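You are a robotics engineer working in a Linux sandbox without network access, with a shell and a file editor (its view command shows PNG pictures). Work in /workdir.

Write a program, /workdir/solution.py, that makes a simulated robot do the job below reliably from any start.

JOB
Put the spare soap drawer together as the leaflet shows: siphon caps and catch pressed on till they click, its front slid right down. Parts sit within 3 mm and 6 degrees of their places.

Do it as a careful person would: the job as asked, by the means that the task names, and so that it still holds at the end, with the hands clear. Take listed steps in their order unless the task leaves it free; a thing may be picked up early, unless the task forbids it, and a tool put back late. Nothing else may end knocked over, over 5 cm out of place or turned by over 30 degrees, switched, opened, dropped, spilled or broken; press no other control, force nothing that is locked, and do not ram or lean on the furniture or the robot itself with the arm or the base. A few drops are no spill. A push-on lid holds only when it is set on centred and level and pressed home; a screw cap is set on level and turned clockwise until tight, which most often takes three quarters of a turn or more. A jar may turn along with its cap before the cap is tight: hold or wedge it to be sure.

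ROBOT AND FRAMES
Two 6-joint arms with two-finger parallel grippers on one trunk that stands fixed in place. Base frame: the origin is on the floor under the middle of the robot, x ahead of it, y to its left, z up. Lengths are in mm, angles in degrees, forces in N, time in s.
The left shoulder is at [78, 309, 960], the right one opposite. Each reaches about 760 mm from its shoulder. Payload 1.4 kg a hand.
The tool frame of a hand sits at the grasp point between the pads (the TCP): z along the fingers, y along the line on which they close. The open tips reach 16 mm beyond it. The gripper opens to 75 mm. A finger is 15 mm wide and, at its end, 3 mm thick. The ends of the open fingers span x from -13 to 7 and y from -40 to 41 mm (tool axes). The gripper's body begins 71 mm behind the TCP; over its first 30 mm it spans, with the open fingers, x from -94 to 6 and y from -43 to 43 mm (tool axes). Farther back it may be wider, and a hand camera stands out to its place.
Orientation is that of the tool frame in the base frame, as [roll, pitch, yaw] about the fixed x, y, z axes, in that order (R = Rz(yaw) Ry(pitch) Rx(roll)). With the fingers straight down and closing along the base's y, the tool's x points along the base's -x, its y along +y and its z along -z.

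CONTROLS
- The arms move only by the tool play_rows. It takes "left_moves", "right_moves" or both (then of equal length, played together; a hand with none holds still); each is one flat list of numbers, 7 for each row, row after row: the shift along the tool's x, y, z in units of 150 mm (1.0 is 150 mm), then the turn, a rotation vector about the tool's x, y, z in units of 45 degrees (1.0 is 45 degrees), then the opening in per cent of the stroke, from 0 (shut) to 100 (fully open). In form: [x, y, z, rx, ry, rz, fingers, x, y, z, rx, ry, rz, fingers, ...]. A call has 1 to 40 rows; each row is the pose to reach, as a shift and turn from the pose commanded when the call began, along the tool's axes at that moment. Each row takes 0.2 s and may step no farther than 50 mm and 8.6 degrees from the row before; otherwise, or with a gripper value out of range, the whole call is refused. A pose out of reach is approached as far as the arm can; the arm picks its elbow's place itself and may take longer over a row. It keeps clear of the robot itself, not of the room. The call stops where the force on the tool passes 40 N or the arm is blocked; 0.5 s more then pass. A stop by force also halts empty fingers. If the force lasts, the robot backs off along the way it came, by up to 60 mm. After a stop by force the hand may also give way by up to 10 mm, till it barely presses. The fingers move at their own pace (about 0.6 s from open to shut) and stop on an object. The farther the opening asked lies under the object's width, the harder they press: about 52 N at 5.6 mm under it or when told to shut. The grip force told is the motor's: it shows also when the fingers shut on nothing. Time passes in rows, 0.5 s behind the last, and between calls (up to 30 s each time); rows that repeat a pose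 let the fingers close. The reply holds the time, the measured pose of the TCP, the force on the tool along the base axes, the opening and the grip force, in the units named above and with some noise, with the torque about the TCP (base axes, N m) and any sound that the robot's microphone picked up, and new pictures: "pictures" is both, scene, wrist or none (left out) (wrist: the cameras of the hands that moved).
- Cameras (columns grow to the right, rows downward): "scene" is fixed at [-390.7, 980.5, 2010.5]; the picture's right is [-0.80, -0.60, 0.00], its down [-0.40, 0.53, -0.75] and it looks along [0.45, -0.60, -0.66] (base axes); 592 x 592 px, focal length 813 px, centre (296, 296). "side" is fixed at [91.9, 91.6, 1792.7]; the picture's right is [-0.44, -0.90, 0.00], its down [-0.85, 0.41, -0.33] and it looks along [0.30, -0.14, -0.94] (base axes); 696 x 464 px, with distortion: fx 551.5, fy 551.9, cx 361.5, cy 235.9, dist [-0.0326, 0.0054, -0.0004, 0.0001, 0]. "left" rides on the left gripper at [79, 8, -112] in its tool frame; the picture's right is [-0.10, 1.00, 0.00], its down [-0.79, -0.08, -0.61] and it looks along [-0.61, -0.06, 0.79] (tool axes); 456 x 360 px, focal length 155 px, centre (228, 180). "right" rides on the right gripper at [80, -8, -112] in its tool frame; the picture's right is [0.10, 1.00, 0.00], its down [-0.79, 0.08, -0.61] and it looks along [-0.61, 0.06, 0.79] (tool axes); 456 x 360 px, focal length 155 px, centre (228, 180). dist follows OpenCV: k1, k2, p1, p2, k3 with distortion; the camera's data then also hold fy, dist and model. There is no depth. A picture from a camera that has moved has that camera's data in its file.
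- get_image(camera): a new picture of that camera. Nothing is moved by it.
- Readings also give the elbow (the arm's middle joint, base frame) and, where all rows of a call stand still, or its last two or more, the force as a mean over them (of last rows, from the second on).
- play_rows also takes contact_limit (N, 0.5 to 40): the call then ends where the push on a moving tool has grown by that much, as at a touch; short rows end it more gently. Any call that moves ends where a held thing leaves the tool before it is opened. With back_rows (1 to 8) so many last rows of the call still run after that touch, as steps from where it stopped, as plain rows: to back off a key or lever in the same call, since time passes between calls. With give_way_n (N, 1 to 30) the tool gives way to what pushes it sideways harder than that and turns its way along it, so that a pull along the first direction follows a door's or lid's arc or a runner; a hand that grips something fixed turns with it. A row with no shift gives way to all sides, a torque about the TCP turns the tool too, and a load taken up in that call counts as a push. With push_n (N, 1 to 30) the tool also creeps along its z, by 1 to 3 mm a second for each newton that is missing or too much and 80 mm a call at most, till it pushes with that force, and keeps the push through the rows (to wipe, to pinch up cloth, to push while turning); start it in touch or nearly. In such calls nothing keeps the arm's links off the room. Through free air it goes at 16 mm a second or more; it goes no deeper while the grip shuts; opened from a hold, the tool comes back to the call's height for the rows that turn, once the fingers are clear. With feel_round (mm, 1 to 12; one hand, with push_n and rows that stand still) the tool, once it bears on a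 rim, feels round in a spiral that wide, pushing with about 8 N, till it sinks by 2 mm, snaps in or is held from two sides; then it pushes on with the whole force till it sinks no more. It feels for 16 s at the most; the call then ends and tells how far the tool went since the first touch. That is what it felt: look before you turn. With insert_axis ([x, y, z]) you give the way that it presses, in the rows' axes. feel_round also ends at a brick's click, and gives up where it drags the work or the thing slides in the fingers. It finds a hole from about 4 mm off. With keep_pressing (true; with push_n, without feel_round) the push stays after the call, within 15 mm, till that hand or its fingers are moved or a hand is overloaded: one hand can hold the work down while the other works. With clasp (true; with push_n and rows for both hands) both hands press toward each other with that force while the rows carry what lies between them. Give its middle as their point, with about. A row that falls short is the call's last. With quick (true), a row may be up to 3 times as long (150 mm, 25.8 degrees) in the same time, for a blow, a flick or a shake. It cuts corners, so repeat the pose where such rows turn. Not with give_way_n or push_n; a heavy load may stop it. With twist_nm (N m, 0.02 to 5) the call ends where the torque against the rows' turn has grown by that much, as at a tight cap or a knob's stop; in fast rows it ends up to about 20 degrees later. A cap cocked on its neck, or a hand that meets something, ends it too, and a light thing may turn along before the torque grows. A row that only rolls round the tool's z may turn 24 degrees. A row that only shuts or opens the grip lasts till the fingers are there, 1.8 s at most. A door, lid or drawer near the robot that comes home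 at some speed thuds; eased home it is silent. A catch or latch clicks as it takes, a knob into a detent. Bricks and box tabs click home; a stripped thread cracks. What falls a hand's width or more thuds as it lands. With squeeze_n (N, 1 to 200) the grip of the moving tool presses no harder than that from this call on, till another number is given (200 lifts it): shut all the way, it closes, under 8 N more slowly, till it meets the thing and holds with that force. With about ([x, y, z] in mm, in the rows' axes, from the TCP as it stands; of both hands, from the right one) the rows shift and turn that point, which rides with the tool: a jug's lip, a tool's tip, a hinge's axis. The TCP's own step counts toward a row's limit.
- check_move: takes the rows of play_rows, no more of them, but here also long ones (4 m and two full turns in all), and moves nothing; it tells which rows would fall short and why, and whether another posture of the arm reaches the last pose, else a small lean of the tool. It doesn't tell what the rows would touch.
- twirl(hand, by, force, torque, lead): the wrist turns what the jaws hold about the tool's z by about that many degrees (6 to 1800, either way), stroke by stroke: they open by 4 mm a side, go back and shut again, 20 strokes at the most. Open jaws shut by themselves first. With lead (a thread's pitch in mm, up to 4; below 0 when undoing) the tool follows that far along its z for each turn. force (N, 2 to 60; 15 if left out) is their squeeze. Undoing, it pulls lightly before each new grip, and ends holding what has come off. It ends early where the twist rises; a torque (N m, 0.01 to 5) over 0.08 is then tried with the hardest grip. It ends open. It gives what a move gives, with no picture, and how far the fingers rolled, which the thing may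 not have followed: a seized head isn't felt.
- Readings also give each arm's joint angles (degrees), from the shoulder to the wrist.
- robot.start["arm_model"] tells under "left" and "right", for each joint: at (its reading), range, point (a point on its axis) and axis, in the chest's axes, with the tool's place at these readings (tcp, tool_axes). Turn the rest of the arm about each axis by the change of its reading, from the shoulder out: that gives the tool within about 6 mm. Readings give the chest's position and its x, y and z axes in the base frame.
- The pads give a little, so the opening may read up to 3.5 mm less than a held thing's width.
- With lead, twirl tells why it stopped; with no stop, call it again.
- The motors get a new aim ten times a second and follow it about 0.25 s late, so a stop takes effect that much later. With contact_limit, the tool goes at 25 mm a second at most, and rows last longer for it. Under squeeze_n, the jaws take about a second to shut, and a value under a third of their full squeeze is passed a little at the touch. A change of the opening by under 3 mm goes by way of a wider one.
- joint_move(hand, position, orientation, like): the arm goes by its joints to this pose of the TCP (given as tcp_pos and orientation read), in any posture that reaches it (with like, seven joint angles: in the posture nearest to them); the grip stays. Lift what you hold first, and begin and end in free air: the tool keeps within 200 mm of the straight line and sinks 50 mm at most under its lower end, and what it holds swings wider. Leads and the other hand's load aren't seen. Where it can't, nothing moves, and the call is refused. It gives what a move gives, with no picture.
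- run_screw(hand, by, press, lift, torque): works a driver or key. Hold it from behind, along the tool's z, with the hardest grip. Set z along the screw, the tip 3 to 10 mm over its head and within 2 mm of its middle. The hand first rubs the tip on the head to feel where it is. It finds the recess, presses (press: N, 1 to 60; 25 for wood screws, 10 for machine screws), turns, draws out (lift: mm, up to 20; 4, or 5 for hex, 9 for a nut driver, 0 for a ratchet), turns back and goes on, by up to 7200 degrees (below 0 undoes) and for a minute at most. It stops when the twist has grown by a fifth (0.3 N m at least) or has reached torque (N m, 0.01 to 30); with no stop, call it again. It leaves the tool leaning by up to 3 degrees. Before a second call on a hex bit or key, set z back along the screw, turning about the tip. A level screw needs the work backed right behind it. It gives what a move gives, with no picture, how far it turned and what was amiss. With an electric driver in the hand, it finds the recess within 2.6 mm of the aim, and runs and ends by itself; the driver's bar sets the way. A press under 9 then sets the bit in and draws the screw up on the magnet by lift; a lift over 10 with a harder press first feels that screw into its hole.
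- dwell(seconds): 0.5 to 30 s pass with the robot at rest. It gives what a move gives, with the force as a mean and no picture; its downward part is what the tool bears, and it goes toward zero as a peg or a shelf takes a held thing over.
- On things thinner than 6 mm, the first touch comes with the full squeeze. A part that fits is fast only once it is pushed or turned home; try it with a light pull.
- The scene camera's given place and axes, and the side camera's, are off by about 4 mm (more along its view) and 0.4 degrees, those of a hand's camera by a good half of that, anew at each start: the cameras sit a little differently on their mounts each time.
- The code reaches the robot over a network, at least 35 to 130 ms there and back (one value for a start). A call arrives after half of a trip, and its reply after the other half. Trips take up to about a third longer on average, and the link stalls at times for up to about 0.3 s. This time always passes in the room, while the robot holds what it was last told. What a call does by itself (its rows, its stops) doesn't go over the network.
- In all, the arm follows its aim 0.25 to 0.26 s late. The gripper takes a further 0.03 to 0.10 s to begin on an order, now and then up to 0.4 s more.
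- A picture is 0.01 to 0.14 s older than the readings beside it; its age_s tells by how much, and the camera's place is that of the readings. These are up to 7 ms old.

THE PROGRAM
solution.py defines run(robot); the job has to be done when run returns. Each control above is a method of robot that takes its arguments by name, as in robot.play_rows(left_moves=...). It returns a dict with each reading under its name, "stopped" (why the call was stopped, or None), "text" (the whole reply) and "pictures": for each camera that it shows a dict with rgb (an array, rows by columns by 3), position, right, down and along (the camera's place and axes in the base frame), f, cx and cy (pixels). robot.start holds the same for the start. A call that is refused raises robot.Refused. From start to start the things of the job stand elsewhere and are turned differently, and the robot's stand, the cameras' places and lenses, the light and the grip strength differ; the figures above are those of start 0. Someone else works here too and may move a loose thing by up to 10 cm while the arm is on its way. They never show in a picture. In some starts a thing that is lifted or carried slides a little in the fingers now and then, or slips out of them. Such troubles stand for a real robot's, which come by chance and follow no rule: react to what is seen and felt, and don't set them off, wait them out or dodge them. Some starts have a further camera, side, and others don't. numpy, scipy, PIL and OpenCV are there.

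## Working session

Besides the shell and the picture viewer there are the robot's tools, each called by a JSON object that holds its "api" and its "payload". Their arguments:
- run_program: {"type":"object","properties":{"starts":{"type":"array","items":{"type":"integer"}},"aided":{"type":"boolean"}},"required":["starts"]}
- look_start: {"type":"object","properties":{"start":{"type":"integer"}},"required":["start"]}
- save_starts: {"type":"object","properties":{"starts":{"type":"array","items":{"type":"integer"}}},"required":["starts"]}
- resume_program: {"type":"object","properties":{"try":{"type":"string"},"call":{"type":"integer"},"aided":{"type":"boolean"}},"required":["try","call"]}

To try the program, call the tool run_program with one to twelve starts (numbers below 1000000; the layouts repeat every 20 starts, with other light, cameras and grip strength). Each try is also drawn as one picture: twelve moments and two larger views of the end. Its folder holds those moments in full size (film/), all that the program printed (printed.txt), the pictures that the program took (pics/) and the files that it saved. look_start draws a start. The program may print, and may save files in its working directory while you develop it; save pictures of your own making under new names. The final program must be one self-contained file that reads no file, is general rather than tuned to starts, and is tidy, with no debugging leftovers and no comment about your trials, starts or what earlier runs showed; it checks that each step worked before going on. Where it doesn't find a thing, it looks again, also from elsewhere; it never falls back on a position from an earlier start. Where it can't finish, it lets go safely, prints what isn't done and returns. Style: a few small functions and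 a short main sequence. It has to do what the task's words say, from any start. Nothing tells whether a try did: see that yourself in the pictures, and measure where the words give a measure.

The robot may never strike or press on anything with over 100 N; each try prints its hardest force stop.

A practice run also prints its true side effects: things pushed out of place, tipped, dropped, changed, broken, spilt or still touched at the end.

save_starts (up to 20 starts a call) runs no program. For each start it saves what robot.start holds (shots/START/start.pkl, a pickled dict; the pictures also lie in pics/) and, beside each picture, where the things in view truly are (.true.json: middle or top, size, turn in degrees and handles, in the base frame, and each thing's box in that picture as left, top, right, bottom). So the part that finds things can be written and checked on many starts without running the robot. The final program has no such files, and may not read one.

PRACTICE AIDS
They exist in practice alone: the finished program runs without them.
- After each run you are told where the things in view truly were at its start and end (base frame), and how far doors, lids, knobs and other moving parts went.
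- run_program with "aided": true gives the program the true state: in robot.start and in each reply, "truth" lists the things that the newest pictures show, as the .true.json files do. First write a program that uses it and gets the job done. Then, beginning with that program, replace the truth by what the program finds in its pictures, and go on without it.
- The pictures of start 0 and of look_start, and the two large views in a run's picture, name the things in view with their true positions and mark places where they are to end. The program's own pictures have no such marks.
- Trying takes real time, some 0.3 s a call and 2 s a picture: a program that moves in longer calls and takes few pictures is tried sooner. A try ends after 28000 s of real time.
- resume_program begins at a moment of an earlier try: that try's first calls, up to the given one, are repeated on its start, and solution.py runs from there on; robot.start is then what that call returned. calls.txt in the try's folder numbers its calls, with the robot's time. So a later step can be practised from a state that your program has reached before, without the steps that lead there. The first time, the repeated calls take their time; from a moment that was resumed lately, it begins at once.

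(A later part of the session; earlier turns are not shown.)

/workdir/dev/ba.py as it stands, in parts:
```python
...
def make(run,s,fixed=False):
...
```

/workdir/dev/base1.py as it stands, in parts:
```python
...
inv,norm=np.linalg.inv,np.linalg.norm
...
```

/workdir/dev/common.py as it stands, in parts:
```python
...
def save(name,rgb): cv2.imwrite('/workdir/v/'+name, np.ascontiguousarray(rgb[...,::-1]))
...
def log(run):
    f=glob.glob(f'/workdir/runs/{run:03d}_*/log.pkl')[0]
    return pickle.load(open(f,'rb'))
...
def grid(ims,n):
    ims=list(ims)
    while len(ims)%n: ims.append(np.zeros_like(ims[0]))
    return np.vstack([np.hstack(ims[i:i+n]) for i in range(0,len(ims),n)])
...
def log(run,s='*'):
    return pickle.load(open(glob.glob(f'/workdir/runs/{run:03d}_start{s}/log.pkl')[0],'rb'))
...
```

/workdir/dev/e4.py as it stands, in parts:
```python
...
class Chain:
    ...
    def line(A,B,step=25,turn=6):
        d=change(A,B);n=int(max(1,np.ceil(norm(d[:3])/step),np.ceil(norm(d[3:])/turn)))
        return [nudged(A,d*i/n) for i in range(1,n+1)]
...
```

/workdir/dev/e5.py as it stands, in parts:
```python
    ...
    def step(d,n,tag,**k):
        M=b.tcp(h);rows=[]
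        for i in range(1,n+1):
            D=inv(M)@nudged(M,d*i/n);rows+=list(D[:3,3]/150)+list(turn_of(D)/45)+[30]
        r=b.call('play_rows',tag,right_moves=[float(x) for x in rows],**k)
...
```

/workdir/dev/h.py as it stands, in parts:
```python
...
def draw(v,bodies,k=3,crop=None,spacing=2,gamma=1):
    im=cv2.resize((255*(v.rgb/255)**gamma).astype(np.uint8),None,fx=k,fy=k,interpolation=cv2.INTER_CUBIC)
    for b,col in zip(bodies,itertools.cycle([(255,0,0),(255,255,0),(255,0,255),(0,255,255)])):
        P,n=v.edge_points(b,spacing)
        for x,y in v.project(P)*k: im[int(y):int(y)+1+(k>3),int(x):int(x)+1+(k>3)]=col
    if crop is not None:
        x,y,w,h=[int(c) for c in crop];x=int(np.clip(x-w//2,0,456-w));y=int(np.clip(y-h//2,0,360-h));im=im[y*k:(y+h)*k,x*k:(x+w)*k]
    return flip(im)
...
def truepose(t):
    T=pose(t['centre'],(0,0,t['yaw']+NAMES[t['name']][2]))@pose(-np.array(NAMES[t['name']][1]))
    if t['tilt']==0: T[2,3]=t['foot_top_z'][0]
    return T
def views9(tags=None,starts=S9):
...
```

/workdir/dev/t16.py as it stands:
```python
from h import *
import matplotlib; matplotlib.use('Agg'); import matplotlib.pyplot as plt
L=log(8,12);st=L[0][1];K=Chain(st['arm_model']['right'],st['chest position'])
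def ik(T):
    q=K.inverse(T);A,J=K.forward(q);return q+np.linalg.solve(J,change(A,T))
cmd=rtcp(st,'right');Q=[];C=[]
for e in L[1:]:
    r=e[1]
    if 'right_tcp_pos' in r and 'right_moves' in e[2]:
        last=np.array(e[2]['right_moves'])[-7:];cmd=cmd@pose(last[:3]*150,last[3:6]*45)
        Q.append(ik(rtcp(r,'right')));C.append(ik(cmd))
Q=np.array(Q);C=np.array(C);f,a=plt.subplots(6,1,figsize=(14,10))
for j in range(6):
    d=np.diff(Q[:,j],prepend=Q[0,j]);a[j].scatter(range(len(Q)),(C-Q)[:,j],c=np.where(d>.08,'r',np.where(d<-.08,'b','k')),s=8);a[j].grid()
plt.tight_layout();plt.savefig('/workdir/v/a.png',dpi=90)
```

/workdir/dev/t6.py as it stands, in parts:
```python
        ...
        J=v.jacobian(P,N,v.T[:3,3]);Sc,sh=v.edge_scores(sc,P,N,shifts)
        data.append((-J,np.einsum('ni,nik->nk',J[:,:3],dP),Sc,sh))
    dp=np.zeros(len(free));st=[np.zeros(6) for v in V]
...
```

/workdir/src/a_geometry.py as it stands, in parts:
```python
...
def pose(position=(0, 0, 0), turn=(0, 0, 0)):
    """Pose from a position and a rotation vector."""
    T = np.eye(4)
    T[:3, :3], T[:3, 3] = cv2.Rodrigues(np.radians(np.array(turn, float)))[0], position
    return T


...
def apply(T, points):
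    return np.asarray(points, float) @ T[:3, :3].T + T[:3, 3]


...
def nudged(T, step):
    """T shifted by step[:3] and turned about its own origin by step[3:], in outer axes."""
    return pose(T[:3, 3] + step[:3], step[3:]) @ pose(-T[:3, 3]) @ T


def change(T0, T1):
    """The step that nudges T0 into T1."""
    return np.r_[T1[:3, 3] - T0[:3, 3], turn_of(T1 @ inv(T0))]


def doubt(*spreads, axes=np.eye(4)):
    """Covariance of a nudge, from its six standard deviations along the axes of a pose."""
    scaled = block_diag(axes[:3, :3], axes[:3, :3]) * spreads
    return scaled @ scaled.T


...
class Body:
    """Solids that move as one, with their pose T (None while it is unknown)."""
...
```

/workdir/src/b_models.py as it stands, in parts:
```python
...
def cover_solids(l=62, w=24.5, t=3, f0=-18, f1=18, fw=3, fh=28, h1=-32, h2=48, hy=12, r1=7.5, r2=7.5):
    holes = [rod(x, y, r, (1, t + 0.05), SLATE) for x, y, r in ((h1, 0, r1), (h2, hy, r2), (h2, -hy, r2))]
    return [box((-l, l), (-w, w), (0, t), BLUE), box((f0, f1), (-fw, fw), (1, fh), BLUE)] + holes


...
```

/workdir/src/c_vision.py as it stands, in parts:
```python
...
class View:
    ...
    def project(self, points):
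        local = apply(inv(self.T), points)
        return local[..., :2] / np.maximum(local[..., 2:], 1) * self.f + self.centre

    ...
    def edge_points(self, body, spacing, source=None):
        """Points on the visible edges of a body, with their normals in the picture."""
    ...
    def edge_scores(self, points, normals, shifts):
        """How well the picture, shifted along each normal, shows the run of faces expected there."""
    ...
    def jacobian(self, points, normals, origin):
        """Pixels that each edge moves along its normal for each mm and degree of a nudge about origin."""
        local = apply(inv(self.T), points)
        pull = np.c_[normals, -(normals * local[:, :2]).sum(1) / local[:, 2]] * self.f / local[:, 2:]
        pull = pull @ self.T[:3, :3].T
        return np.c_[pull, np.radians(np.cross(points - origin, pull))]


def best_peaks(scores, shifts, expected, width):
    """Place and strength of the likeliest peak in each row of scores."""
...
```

```bash
cd /workdir/dev; cat >> common.py <<'E'
def plot(series,name='a.png',w=1300,h=150):
    """series: list of (title, y, colours or None)"""
    ims=[]
    for title,y,c in series:
        y=np.asarray(y,float);im=np.full((h,w,3),255,np.uint8);lo,hi=np.nanmin(y),np.nanmax(y);hi+=1e-9
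        f=lambda v:int(h-8-(v-lo)/(hi-lo)*(h-16))
        if lo<0<hi: cv2.line(im,(0,f(0)),(w,f(0)),(200,200,200))
        for i,v in enumerate(y): cv2.circle(im,(int(10+i*(w-20)/len(y)),f(v)),2,(0,0,0) if c is None else c[i],-1)
        cv2.putText(im,f'{title} {lo:.2f}..{hi:.2f}',(4,12),0,.45,(0,120,0));im[-1]=0;ims.append(im)
    save(name,np.vstack(ims))
E
sed -i '/matplotlib/d;/^Q=np.array(Q)/,$d' t16.py; cat >> t16.py <<'E'
Q=np.array(Q);C=np.array(C);S=[]
for j in range(6):
    d=np.diff(Q[:,j],prepend=Q[0,j]);S.append((f'j{j+1}',(C-Q)[:,j],[(255,0,0) if x>.08 else (0,0,255) if x<-.08 else (0,0,0) for x in d]))
plot(S)
E
python t16.py; python - <<'E'
from h import *
for run in (5,6):
  L=log(run,8)
  for e in L[1:]:
    r=e[1]
    if 'right_tcp_pos' in r and len(e)>2:
        k={a:b for a,b in e[2].items() if 'moves' not in a}
        last=np.array(e[2].get('right_moves',[0]*7))[-7:]
        if r['right_tcp_pos'][2]<765: print(run,e[0],np.array(r['right_tcp_pos']),np.array(r['right_orientation']),np.array(r['right_contact_force']),(last[:3]*150).round(),k,str(r['stopped'])[:20])
E
```

```text
5 play_rows [ 355.9 -188.9  745.7] [-179.9    0.1  179.8] [ 2.2 -0.2  1.7] [-0.  0. 35.] {'contact_limit': 4.0} stopped in row 9 (ri
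5 play_rows [ 354.8 -188.5  745.6] [-179.9   -0.1  179.8] [-1.1 -1.4  0.8] [0. 0. 0.] {} None
5 play_rows [ 355.  -188.6  745.4] [-179.9   -0.1  179.8] [-0.4 -0.2  1.7] [-0.  0.  2.] {} None
5 play_rows [ 355.2 -188.6  745.2] [-179.9    0.   179.8] [-1.5 -0.8  3.5] [-0.  0.  2.] {} None
5 play_rows [ 355.2 -188.3  745.1] [-179.9    0.   179.8] [-1.1 -0.9  3.7] [-0.  0.  2.] {} None
5 play_rows [ 355.4 -188.8  745.2] [-179.9    0.   179.8] [-1.4 -0.6  5.5] [-0.  0.  2.] {} None
5 play_rows [ 355.4 -188.8  745. ] [-179.9    0.   179.8] [-1.8 -0.1  6.9] [-0.  0.  2.] {} None
5 play_rows [ 351.1 -190.3  747.6] [-179.5   -1.2  179.8] [ 0.3  0.3 -0.3] [  0.  -0. -15.] {} None
5 play_rows [ 354.  -189.1  744.5] [-179.7   -0.5  179.9] [-2.1 -1.3  7.9] [0. 0. 0.] {'push_n': 8.0} None
5 play_rows [ 354.  -189.1  744.5] [-179.7   -0.5  179.9] [-2.3 -1.1  8.5] [0. 0. 0.] {} None
5 play_rows [ 354.6 -189.3  743.2] [-179.5   -1.2 -180. ] [-2.4 -1.9 20.5] [0. 0. 0.] {'push_n': 20.0} None
5 play_rows [ 354.6 -189.3  743.2] [-179.5   -1.2 -180. ] [-2.7 -1.  20.9] [0. 0. 0.] {} None
5 play_rows [ 354.4 -189.   744.8] [-179.5   -1.2 -180. ] [ 2.6 -0.7  9.1] [  0.  -0. -20.] {} None
5 play_rows [ 357.5 -183.8  760.3] [-178.6   -0.8  -90.5] [ 2.6 -0.5  0.3] [  0.   9. -30.] {} None
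```

View /workdir/v/a.png

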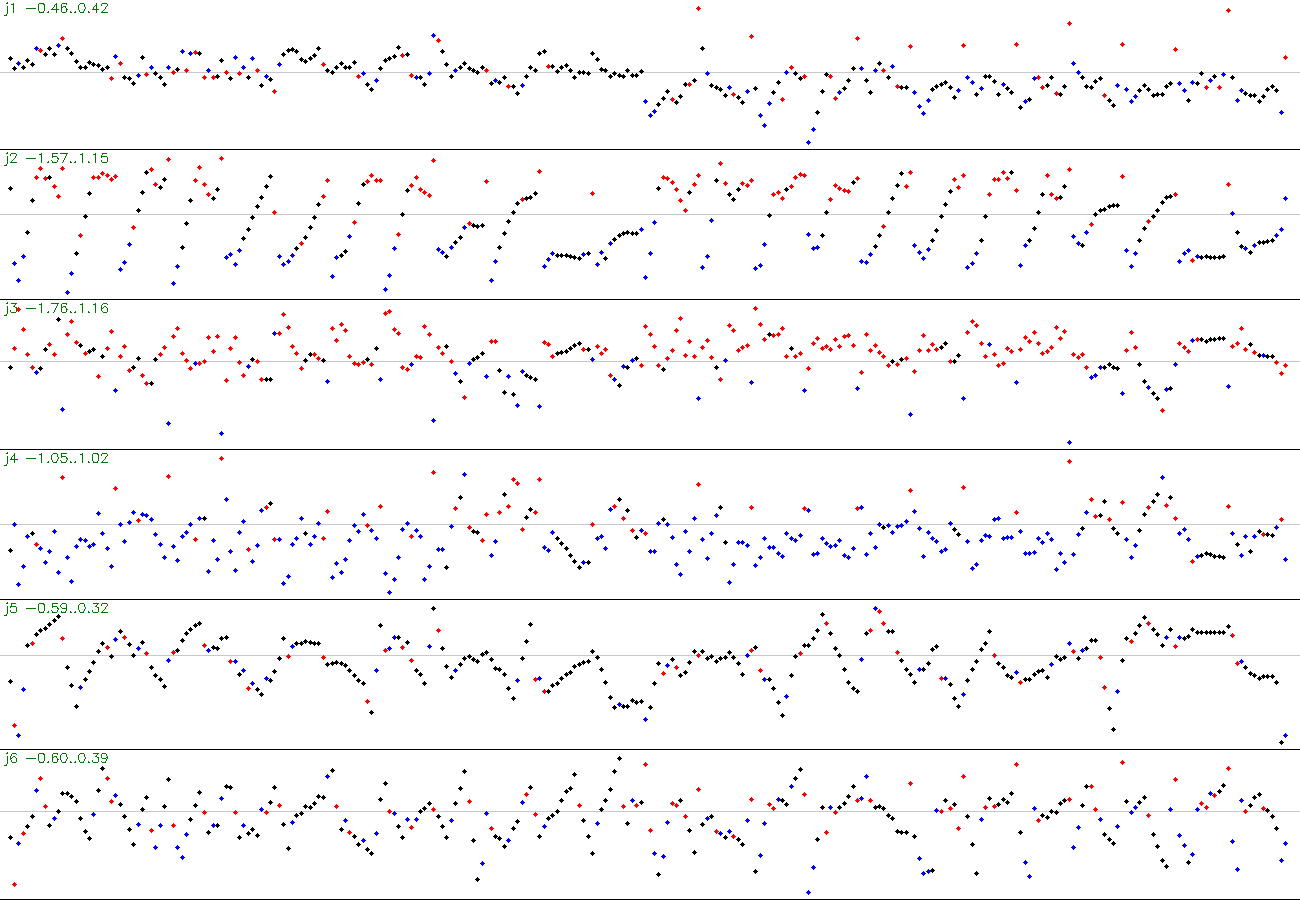

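```bash
cd /workdir/dev; cat > t17.py <<'E'
from h import *
ims=[]
for v in views9(['front','R1'],[0,2,3,5,7,11,15,16]):
    if v.tag!='front': continue
    b=v.parts['drawer front'];v.scene.append(b)
    c=v.project(apply(b.T,[0,0,39]))
    ims.append(draw(v,[],2,(c[0],c[1],200,260),gamma=.75))
save('a.png',grid(ims,4))
E
python t17.py
```

```text
(no output)
```

View /workdir/v/a.png

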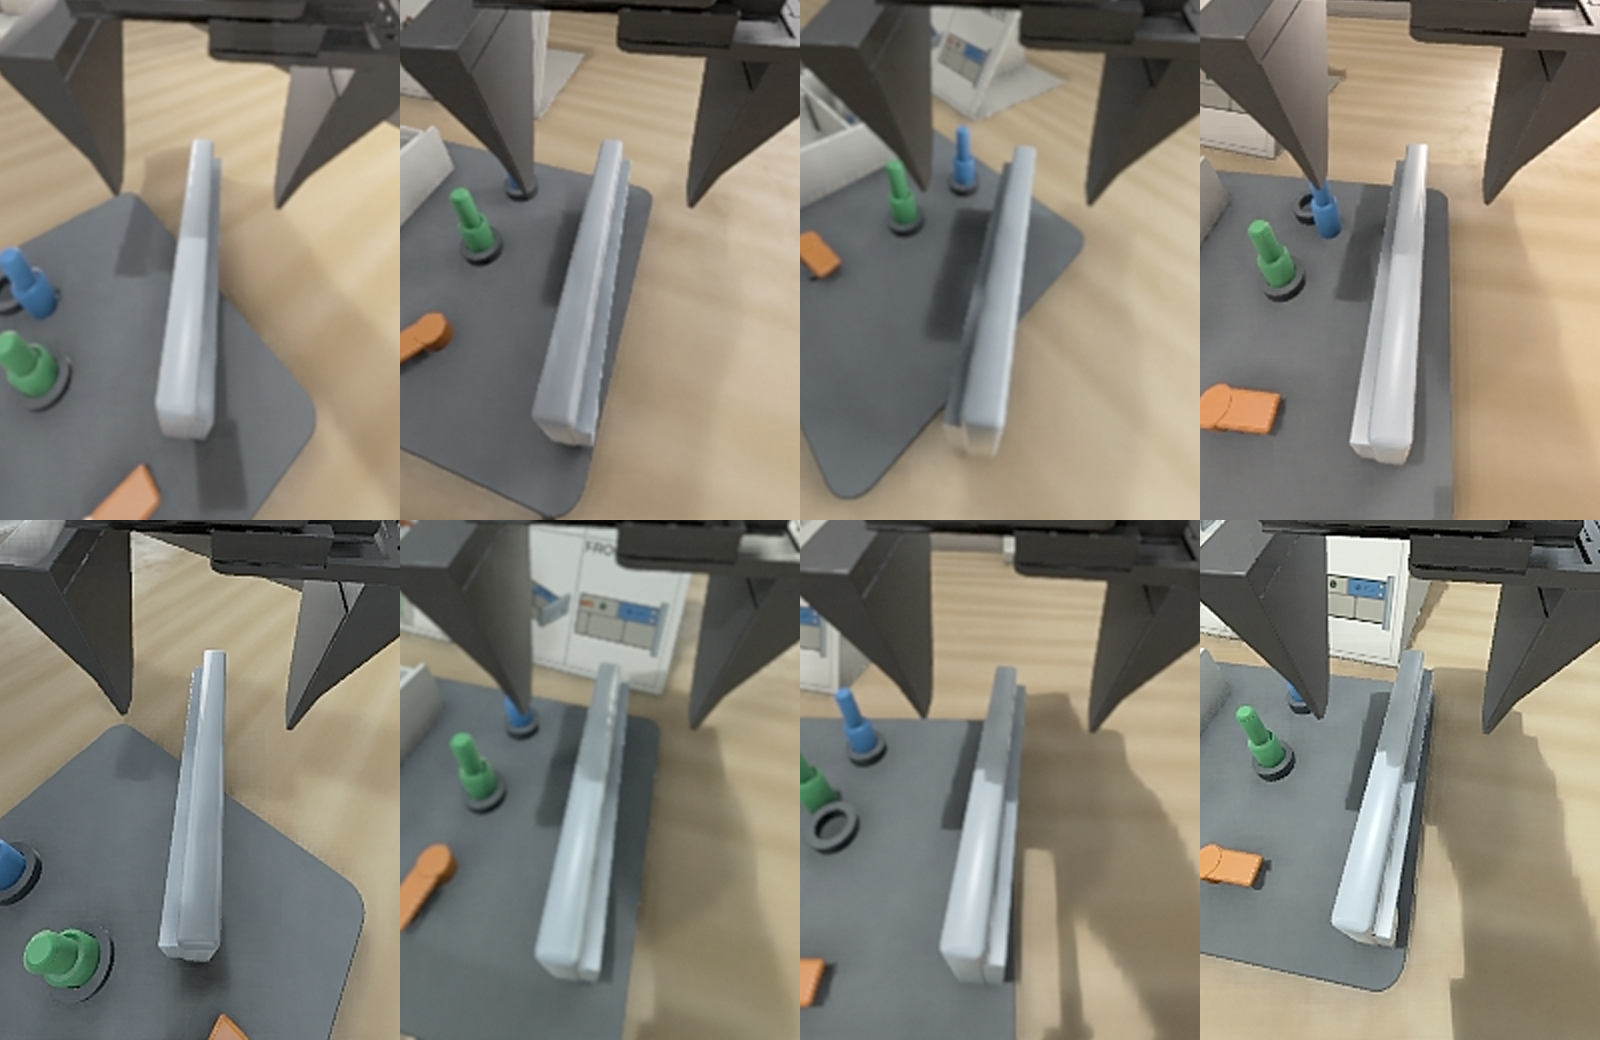

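```bash
cd /workdir/dev; cat t13.py | head -60; python -c "import scipy;print(scipy.__version__)"; cat > t17.py <<'E'
from h import *
ims=[]
for v in views9(['cover'],[0,2,3,5,7,11,15,17]):
    b=v.parts['softener cover'];v.scene.append(b)
    c=v.project(apply(b.T,[0,0,5]))
    ims.append(draw(v,[],3,(c[0],c[1],130,130),gamma=.75))
save('a.png',grid(ims,4))
E
python t17.py
```

```text
from h import *
cols=dict(wood=WOOD,white=WHITE,slate=SLATE,green=GREEN,blue=BLUE,orange=ORANGE,silver=SILVER,top=tuple(np.add(SILVER,30)),grey=GREY)
for v in views9(['R1']):
    uv=np.stack(np.meshgrid(np.arange(456),np.arange(360)),-1).reshape(-1,2)+.5
    lab,near,col=v.cast(uv,v.scene+list(v.parts.values()));out=[]
    g=apply(v.T,v.rays(uv))-v.T[:3,3];hit=v.T[:3,3]+g*((720-v.T[2,3])/g[:,2:]);table=(g[:,2]<0)&(abs(hit-v.O)[:,:2]<[150,380]).all(1)
    L=np.log(v.smooth.reshape(-1,3)+5)
    for n,c in cols.items():
        m=(col==c).all(1)&(table if n=='wood' else True);m=cv2.erode(m.reshape(360,456).astype(np.uint8),np.ones((3,3))).ravel()>0
        if m.sum()>10 and n!='grey': x=L[m];out.append(f"{n} {np.median(x[:,0]-x[:,1]):.2f} {np.median(x[:,2]-x[:,1]):.2f} {np.exp(np.percentile(x[:,1],[10,50,90])).astype(int)}".replace('0.','.'))
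    print(v.s,'|'.join(out))
1.16.1
```

View /workdir/v/a.png

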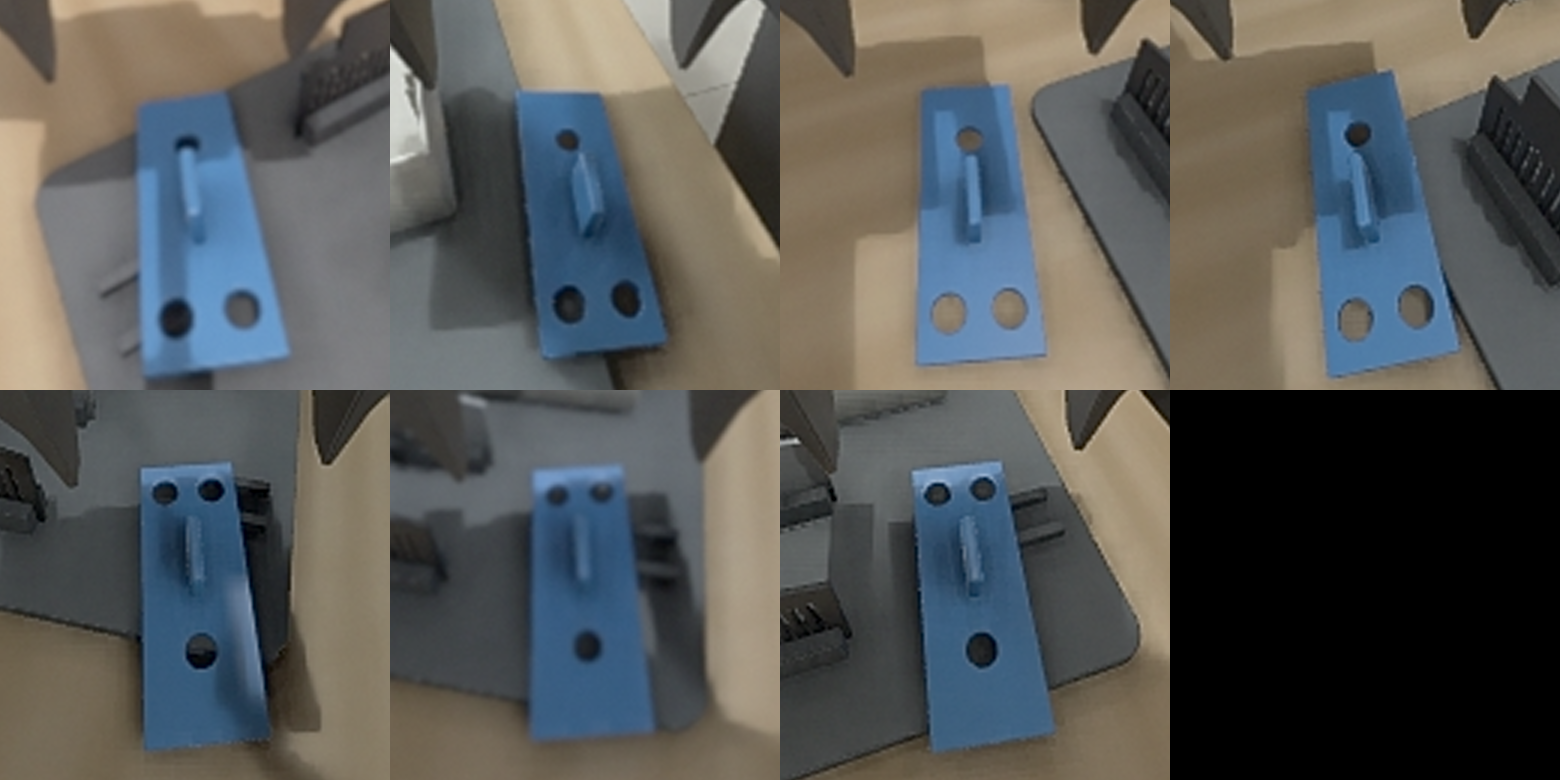

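```bash
cd /workdir/dev; cat > sf.py <<'E'
from h import *
import inspect
def shapefit(make,groups,sig,pose_doubt,rounds=6,p0=None,reach=(5,4,3,3,2,2,2,2),verbose=True):
    """groups: list of [T0, views]; the part has one pose per group. sig: dict param->prior sd"""
    names=list(sig);d={k:v.default for k,v in inspect.signature(make).parameters.items()};d.update(p0 or {})
    p=np.array([d[k] for k in names],float);pp=p.copy();n=len(p);Ts=[g[0].copy() for g in groups]
    mk=lambda p:make(**{**d,**dict(zip(names,p))})
    for it in range(rounds):
        S=mk(p);dS=[mk(p+np.eye(n)[i]*.01) for i in range(n)]
        dC=[np.stack([(dS[i][k].corners-S[k].corners)/.01 for i in range(n)],-1) for k in range(len(S))]
        N=n+6*len(groups);data=[]
        for gi,g in enumerate(groups):
            b=Body(S,Ts[gi])
            for v in g[1]:
                sc=v.scene;v.scene=sc+[b];src=[]
                P,nm=v.edge_points(b,1.5,src)
                if len(P)>5:
                    sh=np.arange(-reach[it],reach[it]+.1,.5);scr,share=v.edge_scores(P,nm,sh);Jp=v.jacobian(P,nm,b.T[:3,3])
                    dP=np.array([dC[k][a]*(1-t)+dC[k][c]*t for (k,a,c),t in zip(*src)])
                    J=np.zeros((len(P),N));J[:,:n]=np.einsum('ni,nik->nk',Jp[:,:3]@b.T[:3,:3],dP);J[:,n+6*gi:n+6*gi+6]=Jp
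                    data.append((J,scr,share))
                v.scene=sc
        J,scr,share=map(np.concatenate,zip(*data))
        pr=inv(block_diag(np.diag([sig[k]**2 for k in names]),*[pose_doubt(g[0]) for g in groups]));back=np.concatenate([pp-p]+[change(T,g[0]) for T,g in zip(Ts,groups)]);step=0*back
        for w in np.geomspace(reach[it]/2,.7,6):
            f,st=best_peaks(scr,sh,J@step,w);m=(f-J@step)/w;wt=share*st**2/(st**2+9)/(1+(m/.6)**2)**2/w**2
            left=inv((J.T*wt)@J+pr);step=left@(J.T@(wt*f)+pr@back)
        p=p+step[:n];Ts=[nudged(T,s) for T,s in zip(Ts,step[n:].reshape(-1,6))]
    if verbose: print(', '.join(f'{k}={x:.2f}({s:.2f})' for k,x,s in zip(names,p,np.sqrt(np.diag(left)))),'match',np.mean(abs(f-J@step)<.7).round(2))
    return {**d,**dict(zip(names,p))},Ts
E
cat > t18.py <<'E'
from sf import *
G={}
for v in views9(['cover','L1']):
    if 'softener cover' in v.parts: G.setdefault(v.s,[v.parts['softener cover'].T,[]])[1].append(v)
p0=dict(f0=-3,f1=27,fw=2,t=2,h1=-28,h2=47,hy=12.5,r1=6.5,r2=6.5)
for s,g in G.items():
    t=g[1][0].tr['softener cover'];b=Body(cover_solids(**p0),g[0]@pose((0,0,14)));b=Body(cover_solids(**p0),g[0]);v=g[1][-1];v.scene.append(b)
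    best=[]
    for k in range(4):
        b.T=g[0];q,_=fit(v,[b],{b:doubt(2,2,3,8,8,1)},2);best.append((q[0],k,b.T))
    v.scene.pop();q,_,T=max(best);print(s,v.tag,round(q,2),t['tilt'],t['foot_top_z'],change(g[0]@pose((0,0,14)),T@pose((0,0,14))),T[2,3].round(1));g[0]=T
G=list(G.values())
p,Ts=shapefit(cover_solids,G,dict(l=.3,w=.3,t=1,f0=8,f1=8,fw=1,fh=6,h1=4,h2=4,hy=2,r1=1,r2=1),lambda T:doubt(2,2,2,3,3,2),8,p0)
ims=[]
for g,T in zip(G,Ts):
    v=g[1][-1];b=Body(cover_solids(**p),T);v.scene.append(b);c=v.project(apply(b.T,[0,0,5]));ims.append(draw(v,[b],3,(c[0],c[1],130,130),gamma=.75))
    print(v.s,(apply(T,[0,0,14])-v.tr['softener cover']['centre']),T[2,3].round(1))
save('a.png',grid(ims[:8],4))
E
python t18.py
```

```text
0 cover 0.89 7 [728.0, 773.0] [-0.07  0.14  2.99 -8.51 -0.46  0.11] 740.1
2 cover 0.84 13 [720.0, 763.0] [ -0.32  -0.35   3.41   1.29 -12.48  -0.06] 730.7
3 L1 0.89 0 [730.0, 758.0] [ 1.4   0.52  3.96 -2.08  2.09  0.43] 734.0
5 cover 0.86 0 [720.0, 748.0] [ 0.24  0.03  2.21  0.81 -0.16  0.2 ] 722.2
7 cover 0.89 11 [720.0, 762.0] [-0.12 -0.19  3.19 -8.94 -0.19 -0.19] 730.4
10 cover 0.88 8 [720.0, 761.0] [ 0.06 -0.54  2.63 -6.22 -0.55 -0.5 ] 728.7
11 cover 0.88 7 [725.0, 770.0] [-0.78 -1.03  0.35 -7.36 -0.42 -0.09] 733.5
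13 cover 0.89 5 [720.0, 760.0] [ 0.47 -0.36  1.48 -4.37 -0.06  0.21] 727.5
15 cover 0.89 7 [728.0, 773.0] [ 0.5  -0.52  2.83 -4.95  0.59 -0.32] 739.9
16 L1 0.88 21 [720.0, 778.0] [  0.74   2.55   4.06  -3.8  -14.68  -1.1 ] 739.5
17 cover 0.89 7 [728.0, 773.0] [-0.51 -0.54  1.86 -6.74  0.32 -0.15] 738.0
19 cover 0.87 16 [720.0, 780.0] [  0.39  -0.62   3.26   3.64 -13.37  -1.38] 739.7
l=61.77(0.05), w=24.56(0.03), t=1.74(0.21), f0=-7.21(0.18), f1=25.41(0.28), fw=2.45(0.05), fh=24.92(0.31), h1=-29.30(0.09), h2=46.05(0.07), hy=11.95(0.05), r1=6.59(0.06), r2=6.78(0.04) match 0.94
0 [-0.07 -0.11  3.55] 740.7
2 [-0.72 -0.12  2.99] 730.4
3 [ 0.41 -0.4   3.64] 733.6
5 [0.19 0.06 2.31] 722.3
7 [-0.24  0.11  3.04] 730.3
10 [ 0.02 -0.07  3.03] 729.2
11 [-0.05 -0.12  3.45] 736.6
13 [0.1  0.26 2.7 ] 728.7
15 [ 0.16 -0.03  2.88] 740.0
16 [-0.47  0.54  2.81] 738.7
17 [-0.26  0.11  3.68] 739.8
19 [-0.08 -0.76  2.94] 739.5
```

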